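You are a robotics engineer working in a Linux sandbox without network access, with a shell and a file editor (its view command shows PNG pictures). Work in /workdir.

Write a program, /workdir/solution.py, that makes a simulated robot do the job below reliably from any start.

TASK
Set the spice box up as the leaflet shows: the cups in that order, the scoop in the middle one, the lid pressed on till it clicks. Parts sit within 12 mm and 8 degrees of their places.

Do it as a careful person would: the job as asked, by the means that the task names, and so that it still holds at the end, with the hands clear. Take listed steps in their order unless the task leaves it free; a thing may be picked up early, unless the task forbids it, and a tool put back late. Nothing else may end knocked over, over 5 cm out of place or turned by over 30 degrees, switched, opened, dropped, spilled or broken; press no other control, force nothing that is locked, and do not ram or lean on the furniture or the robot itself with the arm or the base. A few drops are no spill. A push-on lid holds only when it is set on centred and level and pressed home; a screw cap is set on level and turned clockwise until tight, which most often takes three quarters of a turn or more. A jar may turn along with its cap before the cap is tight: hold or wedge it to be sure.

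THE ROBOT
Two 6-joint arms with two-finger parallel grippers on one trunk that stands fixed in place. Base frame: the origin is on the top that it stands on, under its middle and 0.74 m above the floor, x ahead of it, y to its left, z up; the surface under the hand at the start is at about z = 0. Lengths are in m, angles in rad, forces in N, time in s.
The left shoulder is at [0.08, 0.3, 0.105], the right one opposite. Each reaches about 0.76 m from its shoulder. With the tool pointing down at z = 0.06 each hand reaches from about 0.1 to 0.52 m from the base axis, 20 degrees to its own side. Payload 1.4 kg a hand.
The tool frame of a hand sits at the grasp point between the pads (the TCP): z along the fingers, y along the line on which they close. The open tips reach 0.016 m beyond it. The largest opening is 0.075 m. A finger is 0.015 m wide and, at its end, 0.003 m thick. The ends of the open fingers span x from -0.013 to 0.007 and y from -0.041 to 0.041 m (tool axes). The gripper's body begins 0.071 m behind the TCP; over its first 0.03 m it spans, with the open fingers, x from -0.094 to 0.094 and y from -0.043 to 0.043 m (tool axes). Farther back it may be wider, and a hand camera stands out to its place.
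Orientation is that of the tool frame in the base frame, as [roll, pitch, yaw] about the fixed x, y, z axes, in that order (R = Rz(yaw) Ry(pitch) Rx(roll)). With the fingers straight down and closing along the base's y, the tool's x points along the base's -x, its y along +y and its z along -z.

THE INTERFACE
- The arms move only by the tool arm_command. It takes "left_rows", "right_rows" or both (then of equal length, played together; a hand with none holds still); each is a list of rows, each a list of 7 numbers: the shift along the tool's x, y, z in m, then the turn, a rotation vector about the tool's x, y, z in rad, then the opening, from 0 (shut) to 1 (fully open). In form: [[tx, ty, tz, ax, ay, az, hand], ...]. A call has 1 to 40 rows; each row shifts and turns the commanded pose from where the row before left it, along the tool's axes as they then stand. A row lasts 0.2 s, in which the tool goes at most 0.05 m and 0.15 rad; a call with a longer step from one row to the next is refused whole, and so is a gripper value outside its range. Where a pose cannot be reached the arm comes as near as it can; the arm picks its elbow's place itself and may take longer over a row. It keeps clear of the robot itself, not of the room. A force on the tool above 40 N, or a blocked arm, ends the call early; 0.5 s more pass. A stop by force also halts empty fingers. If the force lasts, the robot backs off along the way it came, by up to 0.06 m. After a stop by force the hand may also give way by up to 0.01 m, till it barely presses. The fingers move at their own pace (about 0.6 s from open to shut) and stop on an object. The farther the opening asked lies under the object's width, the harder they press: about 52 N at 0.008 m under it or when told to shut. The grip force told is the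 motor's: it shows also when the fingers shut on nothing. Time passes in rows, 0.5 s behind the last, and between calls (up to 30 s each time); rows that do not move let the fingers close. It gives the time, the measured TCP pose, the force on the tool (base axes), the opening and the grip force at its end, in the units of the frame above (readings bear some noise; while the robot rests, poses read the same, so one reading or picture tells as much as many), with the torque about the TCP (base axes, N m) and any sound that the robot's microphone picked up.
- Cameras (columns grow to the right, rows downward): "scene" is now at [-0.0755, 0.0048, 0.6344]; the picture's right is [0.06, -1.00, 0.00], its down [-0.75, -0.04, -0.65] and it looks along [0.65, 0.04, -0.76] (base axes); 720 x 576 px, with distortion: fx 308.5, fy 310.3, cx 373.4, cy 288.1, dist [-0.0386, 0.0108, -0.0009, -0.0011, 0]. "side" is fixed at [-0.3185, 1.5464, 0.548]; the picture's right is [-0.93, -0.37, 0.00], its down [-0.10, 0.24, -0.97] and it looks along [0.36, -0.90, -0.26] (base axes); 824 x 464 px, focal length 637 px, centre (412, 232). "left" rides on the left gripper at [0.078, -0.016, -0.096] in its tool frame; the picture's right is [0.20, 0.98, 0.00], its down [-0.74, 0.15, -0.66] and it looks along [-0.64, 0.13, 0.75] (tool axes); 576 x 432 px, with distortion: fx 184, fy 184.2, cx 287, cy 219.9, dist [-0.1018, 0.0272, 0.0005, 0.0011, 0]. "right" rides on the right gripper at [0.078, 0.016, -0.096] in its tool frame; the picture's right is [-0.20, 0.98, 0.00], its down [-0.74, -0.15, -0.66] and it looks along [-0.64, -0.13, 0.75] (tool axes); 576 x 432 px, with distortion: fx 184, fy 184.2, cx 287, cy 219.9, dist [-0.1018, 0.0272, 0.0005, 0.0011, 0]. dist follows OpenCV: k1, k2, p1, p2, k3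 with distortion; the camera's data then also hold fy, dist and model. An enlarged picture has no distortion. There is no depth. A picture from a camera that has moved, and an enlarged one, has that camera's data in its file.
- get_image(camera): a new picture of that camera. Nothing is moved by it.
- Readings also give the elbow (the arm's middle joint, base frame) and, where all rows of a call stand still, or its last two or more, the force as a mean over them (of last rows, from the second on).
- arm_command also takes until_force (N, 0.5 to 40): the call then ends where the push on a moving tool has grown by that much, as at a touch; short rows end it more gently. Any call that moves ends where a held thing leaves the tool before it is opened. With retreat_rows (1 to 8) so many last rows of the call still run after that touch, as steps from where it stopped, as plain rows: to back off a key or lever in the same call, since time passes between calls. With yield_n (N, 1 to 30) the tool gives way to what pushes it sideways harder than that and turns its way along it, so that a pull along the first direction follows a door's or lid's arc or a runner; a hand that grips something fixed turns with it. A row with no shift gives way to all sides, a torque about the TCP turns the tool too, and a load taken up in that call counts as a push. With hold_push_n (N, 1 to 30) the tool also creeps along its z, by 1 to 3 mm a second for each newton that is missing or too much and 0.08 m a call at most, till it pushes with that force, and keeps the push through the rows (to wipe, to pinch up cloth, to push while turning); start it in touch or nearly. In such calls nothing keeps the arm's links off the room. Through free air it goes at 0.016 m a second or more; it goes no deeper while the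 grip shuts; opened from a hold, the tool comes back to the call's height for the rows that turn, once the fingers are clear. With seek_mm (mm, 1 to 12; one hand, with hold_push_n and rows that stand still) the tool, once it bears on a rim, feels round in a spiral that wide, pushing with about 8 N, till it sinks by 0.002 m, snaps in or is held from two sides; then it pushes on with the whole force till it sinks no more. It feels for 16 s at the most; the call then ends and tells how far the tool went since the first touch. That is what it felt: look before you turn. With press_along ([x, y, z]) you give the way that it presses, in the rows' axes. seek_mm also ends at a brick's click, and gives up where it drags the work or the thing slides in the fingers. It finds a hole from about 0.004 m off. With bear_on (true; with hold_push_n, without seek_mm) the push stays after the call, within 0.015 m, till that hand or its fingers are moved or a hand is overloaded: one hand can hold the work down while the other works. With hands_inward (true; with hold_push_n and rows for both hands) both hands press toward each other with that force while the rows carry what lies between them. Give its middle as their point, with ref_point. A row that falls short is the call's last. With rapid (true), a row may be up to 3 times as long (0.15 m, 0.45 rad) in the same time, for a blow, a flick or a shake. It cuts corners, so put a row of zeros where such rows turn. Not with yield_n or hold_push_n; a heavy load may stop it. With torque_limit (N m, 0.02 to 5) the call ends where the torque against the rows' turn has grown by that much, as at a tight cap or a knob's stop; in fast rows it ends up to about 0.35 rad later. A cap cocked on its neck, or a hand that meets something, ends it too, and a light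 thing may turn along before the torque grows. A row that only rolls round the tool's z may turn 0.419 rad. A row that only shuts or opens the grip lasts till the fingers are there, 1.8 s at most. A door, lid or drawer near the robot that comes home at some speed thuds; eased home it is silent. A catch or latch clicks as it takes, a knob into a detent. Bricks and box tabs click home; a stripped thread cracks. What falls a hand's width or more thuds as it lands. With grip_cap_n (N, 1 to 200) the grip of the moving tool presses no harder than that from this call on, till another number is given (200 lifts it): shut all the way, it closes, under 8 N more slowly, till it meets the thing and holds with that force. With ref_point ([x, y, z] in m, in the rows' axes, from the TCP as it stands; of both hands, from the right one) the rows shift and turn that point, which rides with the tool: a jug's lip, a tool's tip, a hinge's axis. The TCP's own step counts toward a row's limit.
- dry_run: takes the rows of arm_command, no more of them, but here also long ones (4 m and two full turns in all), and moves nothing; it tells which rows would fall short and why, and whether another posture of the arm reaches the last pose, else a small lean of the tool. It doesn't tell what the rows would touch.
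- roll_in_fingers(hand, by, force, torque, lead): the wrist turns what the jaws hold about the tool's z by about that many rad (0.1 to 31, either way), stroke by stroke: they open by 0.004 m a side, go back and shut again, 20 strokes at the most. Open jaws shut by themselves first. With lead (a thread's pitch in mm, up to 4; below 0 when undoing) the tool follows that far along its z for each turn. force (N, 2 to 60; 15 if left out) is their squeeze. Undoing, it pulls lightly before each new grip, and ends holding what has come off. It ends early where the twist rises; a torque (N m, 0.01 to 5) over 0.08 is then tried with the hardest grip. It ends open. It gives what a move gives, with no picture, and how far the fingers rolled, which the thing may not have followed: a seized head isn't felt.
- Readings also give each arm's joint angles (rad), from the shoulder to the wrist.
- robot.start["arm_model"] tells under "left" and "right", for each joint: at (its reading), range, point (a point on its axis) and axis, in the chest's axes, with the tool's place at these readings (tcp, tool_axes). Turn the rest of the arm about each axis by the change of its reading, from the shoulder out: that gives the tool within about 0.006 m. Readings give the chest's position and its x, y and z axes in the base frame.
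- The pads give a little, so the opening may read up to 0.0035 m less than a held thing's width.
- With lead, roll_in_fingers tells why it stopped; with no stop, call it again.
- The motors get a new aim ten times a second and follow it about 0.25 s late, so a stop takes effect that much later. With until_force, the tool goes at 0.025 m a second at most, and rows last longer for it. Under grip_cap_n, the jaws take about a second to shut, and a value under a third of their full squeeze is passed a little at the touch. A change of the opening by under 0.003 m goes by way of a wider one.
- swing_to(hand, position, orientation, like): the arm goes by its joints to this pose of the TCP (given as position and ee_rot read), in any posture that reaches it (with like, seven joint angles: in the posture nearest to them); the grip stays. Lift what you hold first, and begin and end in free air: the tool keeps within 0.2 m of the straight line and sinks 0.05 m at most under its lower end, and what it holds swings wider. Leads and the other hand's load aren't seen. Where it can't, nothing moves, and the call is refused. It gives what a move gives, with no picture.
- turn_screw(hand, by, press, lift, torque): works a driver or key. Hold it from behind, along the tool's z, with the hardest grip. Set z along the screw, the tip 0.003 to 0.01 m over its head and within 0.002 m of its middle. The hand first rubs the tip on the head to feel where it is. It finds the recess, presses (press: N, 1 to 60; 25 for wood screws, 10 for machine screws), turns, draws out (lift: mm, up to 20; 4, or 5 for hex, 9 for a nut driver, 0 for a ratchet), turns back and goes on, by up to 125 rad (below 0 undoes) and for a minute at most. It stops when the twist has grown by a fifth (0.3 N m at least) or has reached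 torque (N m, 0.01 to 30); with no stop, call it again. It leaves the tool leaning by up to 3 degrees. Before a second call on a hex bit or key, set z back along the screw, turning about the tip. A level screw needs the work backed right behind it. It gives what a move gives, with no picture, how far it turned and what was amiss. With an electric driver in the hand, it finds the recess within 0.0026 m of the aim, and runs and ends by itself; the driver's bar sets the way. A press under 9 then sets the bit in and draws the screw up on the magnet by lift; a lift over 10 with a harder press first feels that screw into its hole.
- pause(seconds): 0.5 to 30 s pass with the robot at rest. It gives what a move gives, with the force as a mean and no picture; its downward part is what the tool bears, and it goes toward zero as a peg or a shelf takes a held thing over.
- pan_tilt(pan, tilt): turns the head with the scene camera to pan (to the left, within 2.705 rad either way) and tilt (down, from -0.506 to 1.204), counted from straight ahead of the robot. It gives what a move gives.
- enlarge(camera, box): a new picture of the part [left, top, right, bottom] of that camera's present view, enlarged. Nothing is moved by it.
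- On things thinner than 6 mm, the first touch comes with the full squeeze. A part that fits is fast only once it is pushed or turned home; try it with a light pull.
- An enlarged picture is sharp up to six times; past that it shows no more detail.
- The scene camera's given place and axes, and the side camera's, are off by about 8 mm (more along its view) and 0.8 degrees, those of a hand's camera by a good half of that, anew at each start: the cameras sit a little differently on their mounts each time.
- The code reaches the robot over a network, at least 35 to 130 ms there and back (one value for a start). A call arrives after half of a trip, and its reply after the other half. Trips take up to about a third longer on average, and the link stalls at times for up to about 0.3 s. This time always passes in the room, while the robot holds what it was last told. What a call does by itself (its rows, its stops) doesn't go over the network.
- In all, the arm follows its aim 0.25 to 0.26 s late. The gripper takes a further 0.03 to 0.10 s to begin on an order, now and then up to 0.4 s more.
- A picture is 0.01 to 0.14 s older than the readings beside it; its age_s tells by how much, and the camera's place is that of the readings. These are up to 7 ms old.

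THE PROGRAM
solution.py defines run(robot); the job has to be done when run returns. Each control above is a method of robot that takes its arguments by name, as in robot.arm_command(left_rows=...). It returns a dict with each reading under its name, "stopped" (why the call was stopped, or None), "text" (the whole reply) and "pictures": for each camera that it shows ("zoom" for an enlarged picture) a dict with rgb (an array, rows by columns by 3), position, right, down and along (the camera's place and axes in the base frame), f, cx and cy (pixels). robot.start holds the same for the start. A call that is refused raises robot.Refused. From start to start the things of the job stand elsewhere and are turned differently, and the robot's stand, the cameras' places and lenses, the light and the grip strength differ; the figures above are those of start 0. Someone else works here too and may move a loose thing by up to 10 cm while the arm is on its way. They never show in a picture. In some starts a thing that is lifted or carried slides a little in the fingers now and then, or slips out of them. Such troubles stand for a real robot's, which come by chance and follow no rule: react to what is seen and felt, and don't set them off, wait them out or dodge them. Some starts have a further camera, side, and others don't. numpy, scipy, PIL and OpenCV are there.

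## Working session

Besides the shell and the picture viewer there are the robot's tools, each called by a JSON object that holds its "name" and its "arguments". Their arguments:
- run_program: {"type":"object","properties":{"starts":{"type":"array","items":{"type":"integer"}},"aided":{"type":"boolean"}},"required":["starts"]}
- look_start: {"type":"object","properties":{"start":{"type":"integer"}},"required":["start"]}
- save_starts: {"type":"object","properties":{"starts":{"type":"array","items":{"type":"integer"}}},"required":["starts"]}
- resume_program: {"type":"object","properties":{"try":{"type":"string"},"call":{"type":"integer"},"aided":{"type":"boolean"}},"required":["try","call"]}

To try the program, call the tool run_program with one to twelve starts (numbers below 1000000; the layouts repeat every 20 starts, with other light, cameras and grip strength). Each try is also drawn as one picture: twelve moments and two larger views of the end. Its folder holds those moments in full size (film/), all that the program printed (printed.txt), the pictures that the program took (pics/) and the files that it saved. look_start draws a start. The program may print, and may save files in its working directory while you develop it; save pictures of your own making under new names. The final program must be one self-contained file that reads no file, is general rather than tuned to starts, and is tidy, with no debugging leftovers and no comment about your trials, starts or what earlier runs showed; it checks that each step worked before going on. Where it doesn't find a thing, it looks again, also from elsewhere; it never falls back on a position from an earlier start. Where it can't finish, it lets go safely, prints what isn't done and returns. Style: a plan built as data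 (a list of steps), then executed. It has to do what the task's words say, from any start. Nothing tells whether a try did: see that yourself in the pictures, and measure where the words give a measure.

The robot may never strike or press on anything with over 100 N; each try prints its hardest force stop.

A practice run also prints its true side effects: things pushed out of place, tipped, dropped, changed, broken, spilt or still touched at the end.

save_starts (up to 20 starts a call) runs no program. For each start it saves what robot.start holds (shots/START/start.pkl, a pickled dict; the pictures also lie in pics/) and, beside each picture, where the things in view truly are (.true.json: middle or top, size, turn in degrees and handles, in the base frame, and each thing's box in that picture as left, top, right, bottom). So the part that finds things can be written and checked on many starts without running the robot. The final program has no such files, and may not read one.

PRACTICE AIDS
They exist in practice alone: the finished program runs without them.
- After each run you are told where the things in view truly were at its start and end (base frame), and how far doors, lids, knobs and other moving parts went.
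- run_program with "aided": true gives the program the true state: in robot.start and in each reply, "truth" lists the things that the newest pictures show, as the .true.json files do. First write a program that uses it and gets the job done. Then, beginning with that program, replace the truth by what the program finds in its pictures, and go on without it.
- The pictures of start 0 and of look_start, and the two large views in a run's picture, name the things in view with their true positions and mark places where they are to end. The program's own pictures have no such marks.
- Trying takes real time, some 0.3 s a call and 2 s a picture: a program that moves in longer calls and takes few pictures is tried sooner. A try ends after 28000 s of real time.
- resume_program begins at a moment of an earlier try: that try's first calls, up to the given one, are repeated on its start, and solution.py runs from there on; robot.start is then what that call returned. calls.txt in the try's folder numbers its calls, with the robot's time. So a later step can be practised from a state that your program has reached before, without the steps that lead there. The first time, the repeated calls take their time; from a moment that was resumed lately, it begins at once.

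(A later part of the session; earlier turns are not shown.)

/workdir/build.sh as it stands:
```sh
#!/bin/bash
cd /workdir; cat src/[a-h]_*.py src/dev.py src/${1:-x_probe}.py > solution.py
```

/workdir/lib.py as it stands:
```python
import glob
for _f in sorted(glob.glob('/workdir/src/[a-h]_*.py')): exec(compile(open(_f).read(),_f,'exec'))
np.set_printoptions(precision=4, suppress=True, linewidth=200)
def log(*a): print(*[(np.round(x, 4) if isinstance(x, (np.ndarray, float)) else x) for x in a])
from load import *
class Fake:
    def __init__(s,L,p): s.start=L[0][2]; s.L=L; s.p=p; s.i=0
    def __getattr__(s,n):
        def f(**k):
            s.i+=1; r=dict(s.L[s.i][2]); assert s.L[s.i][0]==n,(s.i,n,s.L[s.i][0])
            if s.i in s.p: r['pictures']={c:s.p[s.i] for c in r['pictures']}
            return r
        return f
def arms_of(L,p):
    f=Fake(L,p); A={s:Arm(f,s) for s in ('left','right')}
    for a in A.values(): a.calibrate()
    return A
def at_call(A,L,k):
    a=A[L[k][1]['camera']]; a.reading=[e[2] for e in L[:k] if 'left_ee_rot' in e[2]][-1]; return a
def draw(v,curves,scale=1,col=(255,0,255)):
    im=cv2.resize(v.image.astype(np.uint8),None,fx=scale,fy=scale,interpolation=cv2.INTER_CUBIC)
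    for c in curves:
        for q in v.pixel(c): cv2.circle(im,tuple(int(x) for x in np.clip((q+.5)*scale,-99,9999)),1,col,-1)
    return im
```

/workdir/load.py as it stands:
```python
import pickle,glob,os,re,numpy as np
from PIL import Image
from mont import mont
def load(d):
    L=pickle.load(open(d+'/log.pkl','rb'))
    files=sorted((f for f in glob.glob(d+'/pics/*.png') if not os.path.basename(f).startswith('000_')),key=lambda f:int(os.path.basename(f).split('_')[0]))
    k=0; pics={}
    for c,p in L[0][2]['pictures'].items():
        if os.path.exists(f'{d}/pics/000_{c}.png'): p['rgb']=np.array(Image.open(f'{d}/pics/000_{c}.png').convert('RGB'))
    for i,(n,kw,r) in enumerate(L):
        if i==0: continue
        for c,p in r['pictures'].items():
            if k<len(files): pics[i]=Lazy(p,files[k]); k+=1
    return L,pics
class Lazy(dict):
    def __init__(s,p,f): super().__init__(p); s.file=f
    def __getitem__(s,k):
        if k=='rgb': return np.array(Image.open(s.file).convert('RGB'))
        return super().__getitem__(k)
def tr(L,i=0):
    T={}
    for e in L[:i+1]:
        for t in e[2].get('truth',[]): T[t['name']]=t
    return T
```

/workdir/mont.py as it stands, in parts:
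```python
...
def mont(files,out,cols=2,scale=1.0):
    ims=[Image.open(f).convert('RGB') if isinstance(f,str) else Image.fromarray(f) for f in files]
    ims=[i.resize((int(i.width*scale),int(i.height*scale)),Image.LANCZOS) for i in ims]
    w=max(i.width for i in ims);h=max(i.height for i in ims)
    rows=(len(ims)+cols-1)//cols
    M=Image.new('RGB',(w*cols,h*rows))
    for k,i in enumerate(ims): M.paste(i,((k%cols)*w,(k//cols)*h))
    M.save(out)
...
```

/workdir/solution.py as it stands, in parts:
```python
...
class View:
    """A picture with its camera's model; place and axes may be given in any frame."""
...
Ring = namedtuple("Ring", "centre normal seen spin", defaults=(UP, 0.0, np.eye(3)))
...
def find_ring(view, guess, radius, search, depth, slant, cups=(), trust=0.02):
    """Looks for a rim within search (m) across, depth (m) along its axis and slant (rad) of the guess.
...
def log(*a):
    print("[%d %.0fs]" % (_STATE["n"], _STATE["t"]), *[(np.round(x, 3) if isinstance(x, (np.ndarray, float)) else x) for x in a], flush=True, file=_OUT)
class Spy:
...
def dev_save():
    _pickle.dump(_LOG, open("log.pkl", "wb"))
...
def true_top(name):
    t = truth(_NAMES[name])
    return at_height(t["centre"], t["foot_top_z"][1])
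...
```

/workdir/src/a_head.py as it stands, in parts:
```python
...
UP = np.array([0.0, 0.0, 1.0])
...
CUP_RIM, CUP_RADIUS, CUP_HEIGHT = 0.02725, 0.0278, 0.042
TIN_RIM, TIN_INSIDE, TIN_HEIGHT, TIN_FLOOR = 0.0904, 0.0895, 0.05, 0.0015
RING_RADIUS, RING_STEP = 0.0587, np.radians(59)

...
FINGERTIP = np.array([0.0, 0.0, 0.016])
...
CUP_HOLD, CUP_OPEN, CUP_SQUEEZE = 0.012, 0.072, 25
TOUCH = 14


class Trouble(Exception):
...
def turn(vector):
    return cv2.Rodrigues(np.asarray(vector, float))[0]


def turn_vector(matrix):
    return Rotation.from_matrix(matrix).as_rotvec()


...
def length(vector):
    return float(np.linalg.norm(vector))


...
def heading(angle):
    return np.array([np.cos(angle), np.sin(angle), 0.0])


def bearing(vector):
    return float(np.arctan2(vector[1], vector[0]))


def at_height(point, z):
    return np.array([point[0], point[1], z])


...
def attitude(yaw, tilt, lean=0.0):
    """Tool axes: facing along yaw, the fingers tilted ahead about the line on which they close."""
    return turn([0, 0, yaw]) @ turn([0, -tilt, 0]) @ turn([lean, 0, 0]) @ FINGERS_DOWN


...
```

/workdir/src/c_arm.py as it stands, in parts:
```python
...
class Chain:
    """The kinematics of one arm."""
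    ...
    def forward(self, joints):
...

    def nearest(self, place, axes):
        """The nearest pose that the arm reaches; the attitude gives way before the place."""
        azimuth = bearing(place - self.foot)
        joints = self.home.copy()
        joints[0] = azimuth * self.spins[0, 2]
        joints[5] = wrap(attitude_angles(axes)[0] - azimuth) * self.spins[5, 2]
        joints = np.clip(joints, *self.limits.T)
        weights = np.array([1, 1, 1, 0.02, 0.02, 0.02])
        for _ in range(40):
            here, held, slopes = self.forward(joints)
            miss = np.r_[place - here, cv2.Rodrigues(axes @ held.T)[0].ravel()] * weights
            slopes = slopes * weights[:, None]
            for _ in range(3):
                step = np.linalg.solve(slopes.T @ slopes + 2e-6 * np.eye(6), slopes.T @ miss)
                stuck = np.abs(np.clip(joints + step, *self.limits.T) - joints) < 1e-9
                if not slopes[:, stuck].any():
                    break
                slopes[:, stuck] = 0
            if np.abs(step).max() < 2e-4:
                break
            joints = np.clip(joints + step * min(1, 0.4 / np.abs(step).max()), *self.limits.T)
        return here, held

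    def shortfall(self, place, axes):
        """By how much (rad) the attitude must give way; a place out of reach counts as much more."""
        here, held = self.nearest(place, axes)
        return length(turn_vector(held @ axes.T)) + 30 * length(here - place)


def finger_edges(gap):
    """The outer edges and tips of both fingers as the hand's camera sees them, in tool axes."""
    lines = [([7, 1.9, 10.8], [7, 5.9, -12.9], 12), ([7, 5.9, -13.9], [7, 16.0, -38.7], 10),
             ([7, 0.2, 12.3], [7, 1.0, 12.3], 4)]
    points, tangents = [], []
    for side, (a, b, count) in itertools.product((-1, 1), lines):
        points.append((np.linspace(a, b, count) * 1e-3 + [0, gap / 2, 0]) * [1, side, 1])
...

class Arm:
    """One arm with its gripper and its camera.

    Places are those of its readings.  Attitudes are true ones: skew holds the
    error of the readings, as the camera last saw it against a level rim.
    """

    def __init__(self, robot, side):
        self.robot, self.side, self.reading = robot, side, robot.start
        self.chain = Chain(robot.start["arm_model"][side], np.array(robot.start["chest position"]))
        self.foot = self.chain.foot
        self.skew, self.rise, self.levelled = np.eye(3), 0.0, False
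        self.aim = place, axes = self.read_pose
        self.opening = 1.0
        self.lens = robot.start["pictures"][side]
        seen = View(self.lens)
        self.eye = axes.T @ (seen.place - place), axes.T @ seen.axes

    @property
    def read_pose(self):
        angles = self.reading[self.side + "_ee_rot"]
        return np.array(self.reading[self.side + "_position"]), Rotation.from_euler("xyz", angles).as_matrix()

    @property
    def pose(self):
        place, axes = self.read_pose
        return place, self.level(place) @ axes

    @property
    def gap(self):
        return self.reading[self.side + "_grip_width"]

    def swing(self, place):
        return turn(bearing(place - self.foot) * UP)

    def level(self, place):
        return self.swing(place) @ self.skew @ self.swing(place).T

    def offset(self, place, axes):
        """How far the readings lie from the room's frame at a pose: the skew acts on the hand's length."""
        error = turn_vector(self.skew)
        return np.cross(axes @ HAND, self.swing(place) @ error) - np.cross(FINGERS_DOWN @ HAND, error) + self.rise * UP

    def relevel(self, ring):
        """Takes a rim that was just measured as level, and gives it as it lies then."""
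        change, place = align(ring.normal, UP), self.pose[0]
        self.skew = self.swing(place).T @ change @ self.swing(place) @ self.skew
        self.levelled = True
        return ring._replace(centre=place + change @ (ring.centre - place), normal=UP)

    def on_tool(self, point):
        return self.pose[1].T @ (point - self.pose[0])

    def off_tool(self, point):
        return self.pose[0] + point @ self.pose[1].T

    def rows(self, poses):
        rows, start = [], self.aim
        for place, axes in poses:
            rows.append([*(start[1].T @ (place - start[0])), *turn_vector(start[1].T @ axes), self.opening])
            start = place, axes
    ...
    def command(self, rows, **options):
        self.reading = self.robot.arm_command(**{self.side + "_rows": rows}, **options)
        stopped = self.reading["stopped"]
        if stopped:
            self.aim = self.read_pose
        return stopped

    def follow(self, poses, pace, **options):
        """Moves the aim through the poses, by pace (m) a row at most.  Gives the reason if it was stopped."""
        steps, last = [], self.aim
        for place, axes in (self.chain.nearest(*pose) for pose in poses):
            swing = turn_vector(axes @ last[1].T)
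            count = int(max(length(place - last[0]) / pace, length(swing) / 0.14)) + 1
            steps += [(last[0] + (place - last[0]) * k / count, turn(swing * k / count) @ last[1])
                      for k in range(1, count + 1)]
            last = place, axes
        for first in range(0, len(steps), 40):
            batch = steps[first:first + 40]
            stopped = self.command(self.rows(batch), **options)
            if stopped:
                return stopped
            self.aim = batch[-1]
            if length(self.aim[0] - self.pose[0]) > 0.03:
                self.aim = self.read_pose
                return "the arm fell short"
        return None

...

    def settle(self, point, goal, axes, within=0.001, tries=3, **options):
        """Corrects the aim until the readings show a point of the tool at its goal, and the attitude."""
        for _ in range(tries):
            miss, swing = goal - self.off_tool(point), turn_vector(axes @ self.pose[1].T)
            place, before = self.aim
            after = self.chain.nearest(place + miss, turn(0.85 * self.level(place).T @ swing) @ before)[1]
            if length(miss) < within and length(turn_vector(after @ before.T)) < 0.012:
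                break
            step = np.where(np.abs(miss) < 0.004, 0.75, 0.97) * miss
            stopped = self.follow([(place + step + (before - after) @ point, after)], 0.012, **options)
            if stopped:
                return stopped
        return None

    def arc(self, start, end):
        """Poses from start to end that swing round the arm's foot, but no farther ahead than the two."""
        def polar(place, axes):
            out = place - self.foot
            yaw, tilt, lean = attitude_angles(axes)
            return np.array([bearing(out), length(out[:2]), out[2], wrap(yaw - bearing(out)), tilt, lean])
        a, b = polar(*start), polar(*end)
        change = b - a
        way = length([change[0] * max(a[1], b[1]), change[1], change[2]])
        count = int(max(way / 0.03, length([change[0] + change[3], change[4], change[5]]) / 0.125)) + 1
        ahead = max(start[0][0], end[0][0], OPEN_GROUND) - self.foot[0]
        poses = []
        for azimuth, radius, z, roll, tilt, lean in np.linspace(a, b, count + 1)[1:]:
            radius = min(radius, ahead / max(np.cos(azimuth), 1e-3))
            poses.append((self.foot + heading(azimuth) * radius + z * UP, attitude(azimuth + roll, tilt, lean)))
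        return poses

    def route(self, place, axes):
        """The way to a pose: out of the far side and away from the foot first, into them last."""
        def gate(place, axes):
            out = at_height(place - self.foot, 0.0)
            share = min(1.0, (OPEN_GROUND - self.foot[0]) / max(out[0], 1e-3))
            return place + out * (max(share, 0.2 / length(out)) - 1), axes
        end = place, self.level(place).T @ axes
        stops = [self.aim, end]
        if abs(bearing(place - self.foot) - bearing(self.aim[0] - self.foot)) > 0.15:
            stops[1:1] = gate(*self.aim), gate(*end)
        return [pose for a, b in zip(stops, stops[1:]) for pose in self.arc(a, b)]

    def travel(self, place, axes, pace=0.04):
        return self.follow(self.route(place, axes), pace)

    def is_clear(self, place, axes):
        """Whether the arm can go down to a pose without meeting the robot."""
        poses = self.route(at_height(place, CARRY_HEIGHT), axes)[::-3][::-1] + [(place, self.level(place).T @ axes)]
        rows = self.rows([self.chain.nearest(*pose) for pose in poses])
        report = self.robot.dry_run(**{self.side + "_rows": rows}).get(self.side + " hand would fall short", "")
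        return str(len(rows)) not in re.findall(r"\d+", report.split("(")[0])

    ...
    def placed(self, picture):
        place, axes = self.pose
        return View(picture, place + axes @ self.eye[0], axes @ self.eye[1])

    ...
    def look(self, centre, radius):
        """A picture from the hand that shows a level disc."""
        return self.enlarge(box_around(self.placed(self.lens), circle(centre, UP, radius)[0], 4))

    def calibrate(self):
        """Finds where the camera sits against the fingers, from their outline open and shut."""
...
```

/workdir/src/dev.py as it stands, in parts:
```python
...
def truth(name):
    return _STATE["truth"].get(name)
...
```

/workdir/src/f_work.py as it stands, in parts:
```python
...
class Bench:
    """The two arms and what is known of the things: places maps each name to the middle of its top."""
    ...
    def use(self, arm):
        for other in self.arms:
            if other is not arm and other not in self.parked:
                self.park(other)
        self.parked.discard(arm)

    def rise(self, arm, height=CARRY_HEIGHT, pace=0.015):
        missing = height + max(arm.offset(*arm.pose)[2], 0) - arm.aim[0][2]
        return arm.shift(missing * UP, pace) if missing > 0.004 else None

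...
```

```bash
cd /workdir && cp -r src src_v1 && python - <<'E'
import re
s=open('src/c_arm.py').read()
s=s.replace('''    def nearest(self, place, axes):
        """The nearest pose that the arm reaches; the attitude gives way before the place."""
''','''    def solve(self, place, axes):
        """The joints for the nearest pose that the arm reaches; the attitude gives way before the place."""
''').replace('''            joints = np.clip(joints + step * min(1, 0.4 / np.abs(step).max()), *self.limits.T)
        return here, held
''','''            joints = np.clip(joints + step * min(1, 0.4 / np.abs(step).max()), *self.limits.T)
        return joints

    def nearest(self, place, axes):
        return self.forward(self.solve(place, axes))[:2]
''').replace('''        return length(turn_vector(held @ axes.T)) + 30 * length(here - place)
''','''        return length(turn_vector(held @ axes.T)) + 30 * length(here - place)

    def influence(self, joints):
        """How the arm's errors shift and turn the tool: each joint's offset, the sag of three, and what is left."""
        here, home = (np.hstack([slopes, slopes[:, 1:4] * slopes[2, 1:4]])
                      for slopes in (self.forward(joints)[2], self.forward(self.home)[2]))
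        here[:3] -= home[:3]
        return np.hstack([here, np.eye(6)[:, :5]])
''')
a=s.index('class Arm:'); b=s.index('    def on_tool(')
s=s[:a]+'''class Arm:
    """One arm with its gripper and its camera.

    The readings are off by centimetres and degrees.  A Kalman filter learns their errors from
    the rims that the camera measures: pose is in the room's frame, aim in that of the readings.
    """
    ERRORS = np.array([0.015, 0.03, 0.03, 0.05, 0.03, 0.03] + [0.05] * 3 + [0.006, 0.006, 0.003] + [0.005] * 2)
    DRIFT = np.array([0.0] * 9 + [0.001] * 3 + [0.008] * 2)

    def __init__(self, robot, side):
        self.robot, self.side = robot, side
        self.chain = Chain(robot.start["arm_model"][side], np.array(robot.start["chest position"]))
        self.foot = self.chain.foot
        self.errors, self.doubt, self.levelled = np.zeros(len(self.ERRORS)), np.diag(self.ERRORS ** 2), False
        self.note(robot.start)
        self.aim = place, axes = self.read_pose
        self.opening = 1.0
        self.lens = robot.start["pictures"][side]
        seen = View(self.lens)
        self.eye = axes.T @ (seen.place - place), axes.T @ seen.axes

    def note(self, reading):
        self.reading, self.gap = reading, reading[self.side + "_grip_width"]
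        self.force = np.array(reading[self.side + "_ft_force"])
        self.joints = np.array(reading[self.side + "_joint angles"])[Chain.JOINTS]
        self.read_pose = place, axes = (np.array(reading[self.side + "_position"]),
                                        Rotation.from_euler("xyz", reading[self.side + "_ee_rot"]).as_matrix())
        error = self.chain.influence(self.joints) @ self.errors
        self.pose = place + error[:3], turn(error[3:]) @ axes

    def as_read(self, place, axes):
        """What the readings show when the tool is at a pose."""
        read = place, axes
        for _ in range(2):
            error = self.chain.influence(self.chain.solve(*read)) @ self.errors
            read = place - error[:3], turn(-error[3:]) @ axes
        return read

    def learn(self, ring, known, across, height):
        """Learns from a level rim whose place is known within across and height.  Gives it as it lies then."""
        centre, normal = self.on_tool(ring.centre), self.pose[1].T @ ring.normal
        slopes = self.chain.influence(self.joints)
        slopes = np.vstack([slopes[:3] + np.cross(slopes[3:].T, ring.centre - self.pose[0]).T, slopes[3:5]])
        self.doubt = self.doubt + np.diag(self.DRIFT ** 2)
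        noise = np.diag(np.array([across, across, height, 0.002, 0.002]) ** 2)
        gain = self.doubt @ slopes.T @ np.linalg.inv(slopes @ self.doubt @ slopes.T + noise)
        self.errors = self.errors + gain @ np.r_[known - ring.centre, np.cross(ring.normal, UP)[:2]]
        self.doubt = self.doubt - gain @ slopes @ self.doubt
        self.levelled = True
        self.note(self.reading)
        return ring._replace(centre=self.off_tool(centre), normal=self.pose[1] @ normal)

'''+s[b:]
s=s.replace('''        self.reading = self.robot.arm_command(**{self.side + "_rows": rows}, **options)
''','''        self.note(self.robot.arm_command(**{self.side + "_rows": rows}, **options))
''').replace("if length(self.aim[0] - self.pose[0]) > 0.03:","if length(self.aim[0] - self.read_pose[0]) > 0.03:")
s=s.replace("end = place, self.level(place).T @ axes","end = self.as_read(place, axes)").replace("[(place, self.level(place).T @ axes)]","[self.as_read(place, axes)]")
a=s.index('    def settle('); b=s.index('    def arc(')
s=s[:a]+'''    def corrected(self, point, goal, axes):
        """The aim that brings a point of the tool to its goal, if the arm trails it as it does now."""
        wanted, (place, held) = self.as_read(goal - axes @ point, axes), self.read_pose
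        place, axes = self.aim[0] + wanted[0] - place, wanted[1] @ held.T @ self.aim[1]
        reached = self.chain.nearest(place, axes)[1]
        return place + (axes - reached) @ point, reached

    def approach(self, point, goal, axes, run_up=RUN_UP, **options):
        """Brings a point of the tool to its goal with a run-up, so that friction and play always lie the same way."""
        aim = self.corrected(point, goal, axes)
        joints = self.chain.solve(*aim)
        way = np.ones(6)
        way[1:4] = np.sign(np.linalg.solve(self.chain.forward(joints)[2], [0, 0, -1, 0, 0, 0]))[1:4]
        before = self.chain.forward(joints - way * run_up)[:2]
        return self.follow([before, before, aim], 0.012, **options)

    def descend(self, point, goal, axes, **options):
        return self.follow([self.corrected(point, goal, axes)], 0.012, **options)

'''+s[b:]
open('src/c_arm.py','w').write(s)
s=open('src/a_head.py').read()
s=s.replace("0.05, 0.0015\nRING_R","0.05, 0.004\nRING_R").replace("TOUCH = 14\n","TOUCH = 14\nRUN_UP = np.array([0.025, 0.02, 0.02, 0.04, 0.04, 0.04])\n")
open('src/a_head.py','w').write(s)
E
cat > src/x_runup.py <<'E'
def run(robot):
    robot = Spy(robot)
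    try:
        b = Bench(robot); arm = b.arms[0]; arm.calibrate(); b.use(arm)
        tin = true_top("tin"); rng = np.random.default_rng(1)
        yaw = bearing(tin - arm.foot) + 0.3; axes = attitude(yaw, 0.35)
        base = at_height(tin - 0.065 * heading(yaw), 0.11)
        arm.travel(base + 0.02 * UP, axes)
        def see(first=False):
            pic = arm.look(tin, 0.14 if first else 0.11)
            return find_ring(arm.placed(pic), Ring(tin), TIN_RIM, *((0.04, 0.03, 0.11) if first else (0.01, 0.006, 0.03))), pic
        r, pic = see(True); r = arm.learn(r, tin, 0.001, 0.001)
        r, pic = see(); r = arm.learn(r, tin, 0.0003, 0.0003)
        for scale in (0, 0.5, 1.0):
            for k in range(7):
                goal = base + rng.uniform(-0.003, 0.003, 3)
                arm.approach(FINGERTIP, goal, axes, RUN_UP * scale)
                lag = arm.chain.solve(*arm.aim) - arm.chain.solve(*arm.read_pose)
                read = arm.off_tool(FINGERTIP) - goal
                r, pic = see(); n = r.normal; r = arm.learn(r, tin, 0.0001, 0.0001)
                log(scale, "read", read * 1000, "seen", (arm.off_tool(FINGERTIP) - r.centre + tin - goal) * 1000, "dn", np.degrees(n[:2]), "lag", lag * 1000, "%.2f" % r.seen)
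            goal = arm.off_tool(FINGERTIP) - 0.03 * UP
            arm.descend(FINGERTIP, goal, axes, until_force=TOUCH)
            lag = arm.chain.solve(*arm.aim) - arm.chain.solve(*arm.read_pose)
            read = arm.off_tool(FINGERTIP) - goal
            r, pic = see(); n = r.normal; r = arm.learn(r, tin, 0.0001, 0.0001)
            log("down", "read", read * 1000, "seen", (arm.off_tool(FINGERTIP) - r.centre + tin - goal) * 1000, "dn", np.degrees(n[:2]), "lag", lag * 1000, "%.2f" % r.seen)
    finally:
        dev_save()
E
python - <<'E'
s=open('/workdir/src/f_work.py').read()
s=s.replace("missing = height + max(arm.offset(*arm.pose)[2], 0) - arm.aim[0][2]","missing = height - arm.pose[0][2]")
open('/workdir/src/f_work.py','w').write(s)
E
./build.sh x_runup; python -c "import ast;ast.parse(open('/workdir/solution.py').read())"
```

```text
(no output)
```

{"name": "run_program", "arguments": {"starts": [6,9], "aided": true}}

```text
start 6: the program ran to its end; ended at 62 s after 56 calls; force stops 0; side effects: none; picture: runs/012_start6/film.png
truly, at the start (base frame, m): round spice tin middle [0.379, -0.055, 0.025], turned -176.0 degrees; turmeric cup middle [0.61, 0.298, 0.021], turned 131.0 degrees; red chilli cup middle [0.422, 0.442, 0.021], turned -61.0 degrees; coconut cup middle [0.364, 0.19, 0.025], turned 12.0 degrees; mustard seed cup middle [0.203, 0.216, 0.021], turned -179.0 degrees; pink salt cup middle [0.462, 0.144, 0.025], turned 177.0 degrees; cardamom cup middle [0.194, 0.094, 0.021], turned -71.0 degrees; cumin cup middle [0.373, 0.302, 0.025], turned 26.0 degrees; spice scoop middle [0.154, -0.162, 0.006], turned 82.0 degrees; spice tin lid middle [0.411, -0.363, 0.023], turned 165.0 degrees; blue tray middle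 [0.369, 0.235, 0.006], turned -90.0 degrees; teal tray middle [0.378, -0.339, 0.006], turned -84.0 degrees; leaflet middle [0.639, 0.007, 0.133], turned -91.0 degrees; tea masala tin middle [0.429, 0.342, -0.281], turned -96.0 degrees
truly, at the end (base frame, m): round spice tin middle [0.379, -0.055, 0.025], turned -176.0 degrees; turmeric cup middle [0.61, 0.298, 0.021], turned 131.0 degrees; red chilli cup middle [0.422, 0.442, 0.021], turned -61.0 degrees; coconut cup middle [0.364, 0.19, 0.025], turned 12.0 degrees; mustard seed cup middle [0.203, 0.216, 0.021], turned -179.0 degrees; pink salt cup middle [0.462, 0.144, 0.025], turned 177.0 degrees; cardamom cup middle [0.194, 0.094, 0.021], turned -71.0 degrees; cumin cup middle [0.373, 0.302, 0.025], turned 26.0 degrees; spice scoop middle [0.154, -0.162, 0.006], turned 82.0 degrees; spice tin lid middle [0.411, -0.363, 0.023], turned 165.0 degrees; blue tray middle [0.369, 0.235, 0.006], turned -90.0 degrees; leaflet middle [0.639, 0.007, 0.133], turned -91.0 degrees; folded yellow t-shirt middle [0.183, -0.759, 0.03], turned -89.0 degrees; teal tray middle [0.378, -0.339, 0.006], turned -84.0 degrees; folded yellow t-shirt middle [0.187, -0.755, 0.01], turned -91.0 degrees

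start 9: the program ran to its end; ended at 65 s after 56 calls; force stops 0; side effects: none; picture: runs/012_start9/film.png
truly, at the start (base frame, m): round spice tin middle [0.323, -0.035, 0.025], turned 178.0 degrees; turmeric cup middle [0.466, 0.3, 0.025], turned 134.0 degrees; red chilli cup middle [0.468, 0.156, 0.025], turned 157.0 degrees; coconut cup middle [0.328, 0.145, 0.025], turned -115.0 degrees; mustard seed cup middle [0.294, 0.228, 0.025], turned 171.0 degrees; pink salt cup middle [0.362, 0.42, 0.021], turned 148.0 degrees; cardamom cup middle [0.173, 0.19, 0.021], turned 124.0 degrees; cumin cup middle [0.476, 0.025, 0.021], turned 32.0 degrees; spice scoop middle [0.197, -0.216, 0.006], turned 105.0 degrees; spice tin lid middle [0.382, -0.265, 0.023], turned -89.0 degrees; teal tray middle [0.365, -0.295, 0.006], turned -89.0 degrees; blue tray middle [0.369, 0.235, 0.006], turned -90.0 degrees; leaflet middle [0.634, 0.008, 0.133], turned -90.0 degrees
truly, at the end (base frame, m): round spice tin middle [0.248, -0.045, 0.025], turned 179.0 degrees; turmeric cup middle [0.466, 0.3, 0.025], turned 134.0 degrees; red chilli cup middle [0.468, 0.156, 0.025], turned 157.0 degrees; coconut cup middle [0.328, 0.145, 0.025], turned -115.0 degrees; mustard seed cup middle [0.294, 0.228, 0.025], turned 171.0 degrees; pink salt cup middle [0.362, 0.42, 0.021], turned 148.0 degrees; cardamom cup middle [0.173, 0.19, 0.021], turned 124.0 degrees; cumin cup middle [0.476, 0.025, 0.021], turned 32.0 degrees; spice scoop middle [0.197, -0.216, 0.006], turned 105.0 degrees; spice tin lid middle [0.382, -0.265, 0.023], turned -89.0 degrees; teal tray middle [0.365, -0.295, 0.006], turned -89.0 degrees; folded yellow t-shirt middle [0.183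, -0.759, 0.03], turned -89.0 degrees; folded yellow t-shirt middle [0.187, -0.755, 0.01], turned -91.0 degrees; blue tray middle [0.369, 0.235, 0.006], turned -90.0 degrees; leaflet middle [0.634, 0.008, 0.133], turned -90.0 degrees
```

```bash
cd /workdir && cut -c1-200 runs/012_start6/log.txt | sed 's/  */ /g'; cut -c1-200 runs/012_start9/log.txt | sed 's/  */ /g' | head -8; python - <<'E'
from lib import *
L,p=load('runs/012_start9')
last=None
for i,e in enumerate(L):
    for t in e[2].get('truth',[]):
        if t['name']=='round spice tin' and t['centre']!=last: last=t['centre']; print(i,e[0],last, [x[2].get('t') for x in L[:i+1] if 't' in x[2]][-1])
E
```

```text
[4 2s] calibrate left [ -5.24 0.92 1.8 -3.09 -15.93 -11.55] 0.99
[10 27s] 0 read [ 1.97 0.62 -0.12] seen [ 2.76 2.01 -1.18] dn [-0.01 0.1 ] lag [ 3. 0.45 -1.24 -4.41 4.48 7.96] 0.73
[12 28s] 0 read [ 1.15 -1.45 1.34] seen [ 1.8 -0.57 1.77] dn [ 0.06 -0.06] lag [ 2.49 7.17 -7.36 8.59 3.58 10.56] 0.76
[14 29s] 0 read [-0.82 0.19 -1.6 ] seen [-1.06 0.2 -1.85] dn [-0.14 -0.05] lag [ 1.75 -1.64 0.19 -2.14 3.53 4.58] 0.70
[16 31s] 0 read [-0.6 0.47 -0.69] seen [-0.33 0.45 -0.82] dn [-0.04 0.05] lag [ 2.12 -1.4 -2.33 -3.07 5.34 4.05] 0.72
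[18 32s] 0 read [-0.45 0.46 0.99] seen [-1.86 -0.63 1.59] dn [ 0.01 -0.11] lag [ 2.1 -1.28 2.2 -10.79 4.84 -0.52] 0.72
[20 34s] 0 read [ 0.46 -1.7 0.84] seen [ 1.56 -0.78 0.95] dn [0.1 0.05] lag [ 0.53 -0.4 3.47 -6.28 4.07 -4.27] 0.71
[22 35s] 0 read [ 0.56 -0.47 -2.17] seen [ 0.63 0.06 -2.75] dn [-0.04 0.02] lag [-0.15 -2.85 -1.62 1.04 2.5 -0.67] 0.69
[24 37s] down read [-0.77 0.47 2.38] seen [-0.17 -0.67 2.88] dn [ 0.04 -0.2 ] lag [-2.78 0.12 4.21 -8.59 -0.62 1.54] 0.68
[26 39s] 0.5 read [ 0.77 0.29 -1.31] seen [ 0.55 0.65 -2.07] dn [-0.04 0.24] lag [ 0.79 -0.45 -0.09 -3.25 3.37 3.86] 0.74
[28 40s] 0.5 read [-0.13 0.31 -0.79] seen [ 0.04 0.56 -0.46] dn [-0.03 0.06] lag [ 3.11 -2.14 -0.46 -4.26 8.26 5.51] 0.73
[30 42s] 0.5 read [-0.21 0.49 -0.49] seen [-1.01 -0.1 -0.77] dn [-0.03 0. ] lag [ 2.62 0.37 -5.83 -1.26 7.14 7.23] 0.70
[32 43s] 0.5 read [ 0.13 0.12 -0.06] seen [ 0.49 0.64 -0.12] dn [ 0.06 -0.07] lag [ 2.84 -1.08 -3.85 -3.4 6.68 6.9 ] 0.71
[34 45s] 0.5 read [-0.28 -0.27 -0.29] seen [-0.02 -0.55 -0.11] dn [-0.04 -0. ] lag [ 1.57 -0.33 -5.88 -1.69 5.4 4.79] 0.72
[36 46s] 0.5 read [-0.06 0.58 0.53] seen [-0.24 0.54 0.59] dn [ 0.02 -0.04] lag [ 1.87 2.51 -7.61 -1.96 5.04 5.79] 0.72
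[38 48s] 0.5 read [ 0.62 -1.16 0.12] seen [ 1.01 -0.71 0.07] dn [0.02 0.01] lag [ 2.21 -0.25 -3.74 -0.72 6.77 6.92] 0.70
[40 50s] down read [-0.64 -0.42 2.74] seen [-0.63 -0.56 3.51] dn [-0.01 -0.1 ] lag [ 1.07 3.03 2.56 -7.55 7.68 3.63] 0.67
[42 51s] 1.0 read [ 0.6 0.78 -3.25] seen [ 0.34 0.8 -4.07] dn [0.01 0.1 ] lag [ 0.87 -0.96 -4.37 -1.95 1.97 2.81] 0.72
[44 53s] 1.0 read [-0.38 0.16 0.17] seen [-0.52 0.03 0.56] dn [-0.01 0.02] lag [ 1.68 -2.49 -1.02 -6.4 6.15 7.88] 0.74
[46 54s] 1.0 read [-0.47 -0.41 0.63] seen [-0.06 -0.32 0.49] dn [ 0.06 -0.02] lag [ 1.78 -1.94 0.8 -8.04 9.55 6.62] 0.72
[48 56s] 1.0 read [ 1.19 -0.07 -0.14] seen [ 0.56 -0.13 -0.69] dn [-0.12 0.04] lag [ 1.11 -0.47 -2.55 -2.23 2.34 3.5 ] 0.73
[50 57s] 1.0 read [-0.48 -0.16 0.28] seen [-0.27 -0.17 0.48] dn [ 0.04 -0.02] lag [ 2.33 -5.05 5.8 -10.99 7.67 2.76] 0.70
[52 59s] 1.0 read [0.09 0.24 0.18] seen [-0.01 0.1 0.27] dn [-0. -0.02] lag [ 0.16 -4.58 5.96 -11.79 2.34 5.2 ] 0.72
[54 60s] 1.0 read [-0.01 0.07 -0.38] seen [-0.24 0.05 -0.18] dn [ 0. -0.03] lag [-0.41 -2.98 2.37 -8.94 0.59 2.25] 0.70
[56 62s] down read [ 0.14 -1.09 0.7 ] seen [ 0.41 -1.07 1.06] dn [ 0.02 -0.04] lag [-2.31 -2.96 4.52 -7.77 -1.72 -1.99] 0.68
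[4 3s] calibrate left [-0.49 6.61 2.52 -4.83 -6.71 -6.27] 0.885
[10 26s] 0 read [-0.57 0.66 -0.31] seen [ 0.35 1.52 -0.57] dn [0.02 0.09] lag [ 0.36 -0.85 -3. 0.18 2.65 2.26] 0.80
[12 28s] 0 read [ 1.38 -0.7 1.69] seen [ 1.49 -0.66 1.77] dn [ 0. -0.05] lag [ 1.06 1.43 -0.41 2.9 -0.44 1.18] 0.78
[14 29s] 0 read [0.35 0.35 0.12] seen [0.66 0.28 0.26] dn [0.01 0.07] lag [ 1.75 3.1 -2.17 4.28 -1.7 1.26] 0.78
[16 31s] 0 read [-0.91 0.28 -1.79] seen [-1.1 0.38 -2.34] dn [ 0. -0.01] lag [-0.21 -2.49 -1.19 0.21 -2.27 1.33] 0.77
[18 32s] 0 read [-0.51 0.17 0.17] seen [-2.03 -1.39 0.11] dn [0.1 0.04] lag [ 0. -4.17 2.15 -4.93 -0.55 -1.23] 0.79
[20 34s] 0 read [0.55 0.27 0.71] seen [0.21 0.28 1.25] dn [-0.07 0.01] lag [ 1.02 4.71 -7.2 5.04 -1.29 1.06] 0.81
[22 35s] 0 read [ 0.52 -0.88 0.49] seen [ 1.49 -0.11 0.54] dn [0.06 0.01] lag [ 1.3 -1.03 1.86 0.01 -0.23 2.5 ] 0.77
0 start [0.323, -0.035, 0.025] 0.0
23 arm_command [0.248, -0.045, 0.025] 37.4
```

```bash
cd /workdir
sed -i 's/^RUN_UP = .*/RUN_UP = np.array([0.018, 0.014, 0.014, 0.03, 0.03, 0.03])/' src/a_head.py
cat > src/x_look.py <<'E'
def run(robot):
    robot = Spy(robot)
    try:
        b = Bench(robot); arm = b.arms[1]; arm.calibrate(); b.use(arm)
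        tin = true_top("tin")
        yaw = bearing(tin - arm.foot); axes = attitude(yaw, 0.35)
        arm.travel(at_height(tin - 0.065 * heading(yaw), 0.13), axes)
        def see(first=False):
            pic = arm.look(tin, 0.14 if first else 0.11)
            return find_ring(arm.placed(pic), Ring(tin), TIN_RIM, *((0.04, 0.03, 0.11) if first else (0.01, 0.006, 0.03)))
        r = arm.learn(see(True), tin, 0.001, 0.001); r = arm.learn(see(), tin, 0.0003, 0.0003)
        log("tin", r.seen)
        s = np.array(truth("spice scoop")["centre"]); log("scoop", truth("spice scoop"))
        out = bearing(s - arm.foot); far = length((s - arm.foot)[:2])
        tilt = 0.3 if far > 0.2 else 0.0
        for roll in (0.0, 0.9):
            axes = attitude(out + roll, tilt)
            arm.travel(at_height(s - axes @ FINGERTIP, 0.11), axes)
            if roll == 0: arm.look(s, 0.06); log("scoop far")
            arm.approach(FINGERTIP, at_height(s, 0.04), axes)
            arm.look(s, 0.032); log("scoop near")
            b.rise(arm)
        lid = true_top("lid")
        yaw = bearing(lid - arm.foot); axes = attitude(yaw, 0.3)
        arm.travel(at_height(lid - 0.065 * heading(yaw), 0.12), axes)
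        arm.look(lid - 0.02 * UP, 0.11); log("lid far")
        arm.approach(FINGERTIP, lid + 0.015 * UP, axes)
        arm.look(lid - 0.02 * UP, 0.11); arm.look(lid - 0.01 * UP, 0.03); log("lid near")
    finally:
        dev_save()
E
./build.sh x_look
```

```text
(no output)
```

{"name": "run_program", "arguments": {"starts": [0,18,10,7,5,3], "aided": true}}

```text
start 0: the program ran to its end; ended at 46 s after 22 calls; force stops 0; side effects: none; picture: runs/013_start0/film.png
truly, at the start (base frame, m): round spice tin middle [0.354, -0.034, 0.025], turned -4.0 degrees; turmeric cup middle [0.578, 0.2, 0.021], turned -34.0 degrees; red chilli cup middle [0.416, 0.182, 0.025], turned 29.0 degrees; coconut cup middle [0.307, 0.278, 0.025], turned -102.0 degrees; mustard seed cup middle [0.283, 0.173, 0.025], turned 108.0 degrees; pink salt cup middle [0.43, 0.407, 0.021], turned -5.0 degrees; cardamom cup middle [0.176, 0.184, 0.021], turned 138.0 degrees; cumin cup middle [0.393, 0.281, 0.025], turned 33.0 degrees; spice scoop middle [0.221, -0.277, 0.008], turned 94.0 degrees; spice tin lid middle [0.378, -0.29, 0.023], turned -89.0 degrees; teal tray middle [0.361, -0.32, 0.006], turned -89.0 degrees; blue tray middle [0.369, 0.235, 0.006], turned -90.0 degrees; leaflet middle [0.64, -0.116, 0.133], turned -90.0 degrees; tea masala tin middle [0.429, 0.342, -0.281], turned -96.0 degrees; sev box middle [0.326, 0.342, -0.293], turned -87.0 degrees; pickle jar middle [0.429, 0.438, -0.28], turned -82.0 degrees
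truly, at the end (base frame, m): round spice tin middle [0.354, -0.034, 0.025], turned -4.0 degrees; turmeric cup middle [0.578, 0.2, 0.021], turned -34.0 degrees; red chilli cup middle [0.416, 0.182, 0.025], turned 29.0 degrees; coconut cup middle [0.307, 0.278, 0.025], turned -102.0 degrees; mustard seed cup middle [0.283, 0.173, 0.025], turned 108.0 degrees; pink salt cup middle [0.43, 0.407, 0.021], turned -5.0 degrees; cardamom cup middle [0.176, 0.184, 0.021], turned 138.0 degrees; cumin cup middle [0.393, 0.281, 0.025], turned 33.0 degrees; spice scoop middle [0.221, -0.277, 0.008], turned 94.0 degrees; spice tin lid middle [0.378, -0.29, 0.023], turned -89.0 degrees; teal tray middle [0.361, -0.32, 0.006], turned -89.0 degrees; leaflet middle [0.64, -0.116, 0.133], turned -90.0 degrees

start 18: the program ran to its end; ended at 44 s after 22 calls; force stops 0; side effects: none; picture: runs/013_start18/film.png
truly, at the start (base frame, m): round spice tin middle [0.274, -0.068, 0.025], turned -173.0 degrees; turmeric cup middle [0.513, 0.242, 0.021], turned -42.0 degrees; red chilli cup middle [0.402, 0.141, 0.025], turned -90.0 degrees; coconut cup middle [0.319, 0.097, 0.025], turned -90.0 degrees; mustard seed cup middle [0.084, 0.15, 0.021], turned -48.0 degrees; pink salt cup middle [0.398, 0.257, 0.025], turned 101.0 degrees; cardamom cup middle [0.223, 0.129, 0.025], turned -2.0 degrees; cumin cup middle [0.319, 0.185, 0.025], turned -90.0 degrees; spice scoop middle [0.192, -0.401, 0.007], turned 83.0 degrees; spice tin lid middle [0.346, -0.311, 0.023], turned -88.0 degrees; teal tray middle [0.329, -0.342, 0.006], turned -88.0 degrees; blue tray middle [0.319, 0.185, 0.006], turned -90.0 degrees; leaflet middle [0.597, -0.062, 0.133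], turned -92.0 degrees
truly, at the end (base frame, m): round spice tin middle [0.274, -0.068, 0.025], turned -173.0 degrees; turmeric cup middle [0.513, 0.242, 0.021], turned -42.0 degrees; red chilli cup middle [0.402, 0.141, 0.025], turned -90.0 degrees; coconut cup middle [0.319, 0.097, 0.025], turned -90.0 degrees; mustard seed cup middle [0.084, 0.15, 0.021], turned -48.0 degrees; pink salt cup middle [0.398, 0.257, 0.025], turned 101.0 degrees; cardamom cup middle [0.223, 0.129, 0.025], turned -2.0 degrees; cumin cup middle [0.319, 0.185, 0.025], turned -90.0 degrees; spice scoop middle [0.192, -0.401, 0.007], turned 83.0 degrees; spice tin lid middle [0.346, -0.311, 0.023], turned -88.0 degrees; teal tray middle [0.329, -0.342, 0.006], turned -88.0 degrees; leaflet middle [0.597, -0.062, 0.133], turned -92.0 degrees

start 10: the program ran to its end; ended at 43 s after 22 calls; force stops 0; side effects: none; picture: runs/013_start10/film.png
truly, at the start (base frame, m): round spice tin middle [0.397, -0.224, 0.025], turned -93.0 degrees; turmeric cup middle [0.567, 0.0, 0.021], turned -93.0 degrees; red chilli cup middle [0.179, -0.137, 0.021], turned 65.0 degrees; coconut cup middle [0.442, -0.054, 0.025], turned 116.0 degrees; mustard seed cup middle [0.286, -0.039, 0.025], turned -99.0 degrees; pink salt cup middle [0.466, 0.077, 0.025], turned -90.0 degrees; cardamom cup middle [0.139, 0.052, 0.021], turned -54.0 degrees; cumin cup middle [0.369, 0.035, 0.025], turned -90.0 degrees; spice scoop middle [0.251, -0.606, 0.011], turned 165.0 degrees; spice tin lid middle [0.384, -0.464, 0.023], turned -86.0 degrees; leaflet middle [0.629, -0.269, 0.133], turned -88.0 degrees; teal tray middle [0.368, -0.495, 0.006], turned -86.0 degrees; blue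 tray middle [0.369, 0.035, 0.006], turned -90.0 degrees
truly, at the end (base frame, m): round spice tin middle [0.397, -0.224, 0.025], turned -93.0 degrees; turmeric cup middle [0.567, 0.0, 0.021], turned -93.0 degrees; red chilli cup middle [0.179, -0.137, 0.021], turned 65.0 degrees; coconut cup middle [0.442, -0.054, 0.025], turned 116.0 degrees; mustard seed cup middle [0.286, -0.039, 0.025], turned -99.0 degrees; pink salt cup middle [0.466, 0.077, 0.025], turned -90.0 degrees; cardamom cup middle [0.139, 0.052, 0.021], turned -54.0 degrees; cumin cup middle [0.369, 0.035, 0.025], turned -90.0 degrees; spice scoop middle [0.251, -0.606, 0.011], turned 165.0 degrees; spice tin lid middle [0.384, -0.464, 0.023], turned -86.0 degrees; teal tray middle [0.368, -0.495, 0.006], turned -86.0 degrees; leaflet middle [0.629, -0.269, 0.133], turned -88.0 degrees

start 7: the program ran to its end; ended at 45 s after 22 calls; force stops 0; side effects: none; picture: runs/013_start7/film.png
truly, at the start (base frame, m): round spice tin middle [0.367, 0.073, 0.025], turned -95.0 degrees; turmeric cup middle [0.197, 0.176, 0.021], turned 115.0 degrees; red chilli cup middle [0.44, 0.27, 0.025], turned -176.0 degrees; coconut cup middle [0.162, 0.003, 0.021], turned -47.0 degrees; mustard seed cup middle [0.286, 0.379, 0.025], turned -90.0 degrees; pink salt cup middle [0.153, 0.344, 0.021], turned 13.0 degrees; cardamom cup middle [0.547, 0.335, 0.021], turned 153.0 degrees; cumin cup middle [0.37, 0.438, 0.025], turned 15.0 degrees; spice scoop middle [0.29, -0.321, 0.018], turned 93.0 degrees; spice tin lid middle [0.34, -0.159, 0.023], turned -94.0 degrees; blue tray middle [0.369, 0.335, 0.006], turned -90.0 degrees; teal tray middle [0.369, -0.19, 0.006],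 turned -91.0 degrees; leaflet middle [0.633, 0.064, 0.133], turned -91.0 degrees; blue basket middle [0.414, -0.688, 0.018], turned 0.0 degrees; folded yellow t-shirt middle [0.187, -0.655, 0.01], turned -91.0 degrees; folded yellow t-shirt middle [0.183, -0.659, 0.03], turned -89.0 degrees
truly, at the end (base frame, m): round spice tin middle [0.367, 0.073, 0.025], turned -95.0 degrees; turmeric cup middle [0.197, 0.176, 0.021], turned 115.0 degrees; red chilli cup middle [0.44, 0.27, 0.025], turned -176.0 degrees; coconut cup middle [0.162, 0.003, 0.021], turned -47.0 degrees; mustard seed cup middle [0.286, 0.379, 0.025], turned -90.0 degrees; pink salt cup middle [0.153, 0.344, 0.021], turned 13.0 degrees; cardamom cup middle [0.547, 0.335, 0.021], turned 153.0 degrees; cumin cup middle [0.37, 0.438, 0.025], turned 15.0 degrees; spice scoop middle [0.29, -0.321, 0.018], turned 93.0 degrees; spice tin lid middle [0.34, -0.159, 0.023], turned -94.0 degrees; teal tray middle [0.369, -0.19, 0.006], turned -91.0 degrees; leaflet middle [0.633, 0.064, 0.133], turned -91.0 degrees

start 5: the program ran to its end; ended at 45 s after 22 calls; force stops 0; side effects: none; picture: runs/013_start5/film.png
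truly, at the start (base frame, m): round spice tin middle [0.378, -0.036, 0.025], turned -87.0 degrees; turmeric cup middle [0.377, 0.317, 0.025], turned 47.0 degrees; red chilli cup middle [0.481, 0.267, 0.025], turned -171.0 degrees; coconut cup middle [0.422, 0.146, 0.025], turned -136.0 degrees; mustard seed cup middle [0.19, 0.101, 0.021], turned -97.0 degrees; pink salt cup middle [0.391, 0.429, 0.021], turned -157.0 degrees; cardamom cup middle [0.291, 0.209, 0.025], turned -15.0 degrees; cumin cup middle [0.161, 0.251, 0.021], turned 108.0 degrees; spice scoop middle [0.251, -0.204, 0.01], turned -126.0 degrees; spice tin lid middle [0.391, -0.333, 0.023], turned 82.0 degrees; teal tray middle [0.363, -0.308, 0.006], turned -93.0 degrees; blue tray middle [0.389, 0.225, 0.006], turned -90.0 degrees; leaflet middle [0.649, 0.0, 0.133], turned -90.0 degrees
truly, at the end (base frame, m): round spice tin middle [0.378, -0.036, 0.025], turned -87.0 degrees; turmeric cup middle [0.377, 0.317, 0.025], turned 47.0 degrees; red chilli cup middle [0.481, 0.267, 0.025], turned -171.0 degrees; coconut cup middle [0.422, 0.146, 0.025], turned -136.0 degrees; mustard seed cup middle [0.19, 0.101, 0.021], turned -97.0 degrees; pink salt cup middle [0.391, 0.429, 0.021], turned -157.0 degrees; cardamom cup middle [0.291, 0.209, 0.025], turned -15.0 degrees; cumin cup middle [0.161, 0.251, 0.021], turned 108.0 degrees; spice scoop middle [0.251, -0.204, 0.01], turned -126.0 degrees; spice tin lid middle [0.391, -0.333, 0.023], turned 82.0 degrees; teal tray middle [0.363, -0.308, 0.006], turned -93.0 degrees; leaflet middle [0.649, 0.0, 0.133], turned -90.0 degrees

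start 3: the program ran to its end; ended at 45 s after 22 calls; force stops 0; side effects: none; picture: runs/013_start3/film.png
truly, at the start (base frame, m): round spice tin middle [0.363, 0.008, 0.025], turned 9.0 degrees; turmeric cup middle [0.189, 0.137, 0.021], turned -30.0 degrees; red chilli cup middle [0.357, 0.47, 0.021], turned -16.0 degrees; coconut cup middle [0.414, 0.237, 0.025], turned 96.0 degrees; mustard seed cup middle [0.204, 0.038, 0.021], turned -83.0 degrees; pink salt cup middle [0.216, 0.33, 0.021], turned 100.0 degrees; cardamom cup middle [0.16, 0.235, 0.021], turned -18.0 degrees; cumin cup middle [0.391, 0.315, 0.025], turned -175.0 degrees; spice scoop middle [0.164, -0.219, 0.006], turned 155.0 degrees; spice tin lid middle [0.41, -0.232, 0.023], turned -90.0 degrees; blue tray middle [0.38, 0.28, 0.006], turned -88.0 degrees; teal tray middle [0.392, -0.262, 0.006], turned -90.0 degrees; leaflet middle [0.648, 0.007, 0.133], turned -91.0 degrees
truly, at the end (base frame, m): round spice tin middle [0.363, 0.008, 0.025], turned 9.0 degrees; turmeric cup middle [0.189, 0.137, 0.021], turned -30.0 degrees; red chilli cup middle [0.357, 0.47, 0.021], turned -16.0 degrees; coconut cup middle [0.414, 0.237, 0.025], turned 96.0 degrees; mustard seed cup middle [0.204, 0.038, 0.021], turned -83.0 degrees; pink salt cup middle [0.216, 0.33, 0.021], turned 100.0 degrees; cardamom cup middle [0.16, 0.235, 0.021], turned -18.0 degrees; cumin cup middle [0.391, 0.315, 0.025], turned -175.0 degrees; spice scoop middle [0.164, -0.219, 0.006], turned 155.0 degrees; spice tin lid middle [0.41, -0.232, 0.023], turned -90.0 degrees; teal tray middle [0.392, -0.262, 0.006], turned -90.0 degrees; leaflet middle [0.648, 0.007, 0.133], turned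 -91.0 degrees
```

```bash
cd /workdir && cat mont.py; sed 's/  */ /g' runs/013_start0/log.txt | cut -c1-250; python - <<'E'
from lib import *
ims=[]
for s in (0,18,10,7,5,3):
    L,p=load(f'runs/013_start{s}'); k=sorted(p); print(s,k)
    ims+= [p[k[-5]]['rgb'],p[k[-4]]['rgb']]
mont(ims,'pics/scoops.png',4,0.7)
E
```

```text
import sys
from PIL import Image
def mont(files,out,cols=2,scale=1.0):
    ims=[Image.open(f).convert('RGB') if isinstance(f,str) else Image.fromarray(f) for f in files]
    ims=[i.resize((int(i.width*scale),int(i.height*scale)),Image.LANCZOS) for i in ims]
    w=max(i.width for i in ims);h=max(i.height for i in ims)
    rows=(len(ims)+cols-1)//cols
    M=Image.new('RGB',(w*cols,h*rows))
    for k,i in enumerate(ims): M.paste(i,((k%cols)*w,(k//cols)*h))
    M.save(out)
if __name__=='__main__':
    mont(sys.argv[4:],sys.argv[1],int(sys.argv[2]),float(sys.argv[3]))
[4 3s] calibrate right [ 0.28 -1.6 -3.08 -0.79 -14.54 1.67] 0.981
[8 12s] tin 0.865
[8 12s] scoop {'name': 'spice scoop', 'centre': [0.221, -0.277, 0.008], 'size': [0.044, 0.023, 0.012], 'yaw': 94.0, 'tilt': 57, 'foot_top_z': [-0.011, 0.026]}
[10 32s] scoop far
[12 33s] scoop near
[16 39s] scoop near
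[19 43s] lid far
[22 46s] lid near
0 [2, 4, 7, 8, 10, 12, 16, 19, 21, 22]
18 [2, 4, 7, 8, 10, 12, 16, 19, 21, 22]
10 [2, 4, 7, 8, 10, 12, 16, 19, 21, 22]
7 [2, 4, 7, 8, 10, 12, 16, 19, 21, 22]
5 [2, 4, 7, 8, 10, 12, 16, 19, 21, 22]
3 [2, 4, 7, 8, 10, 12, 16, 19, 21, 22]
```

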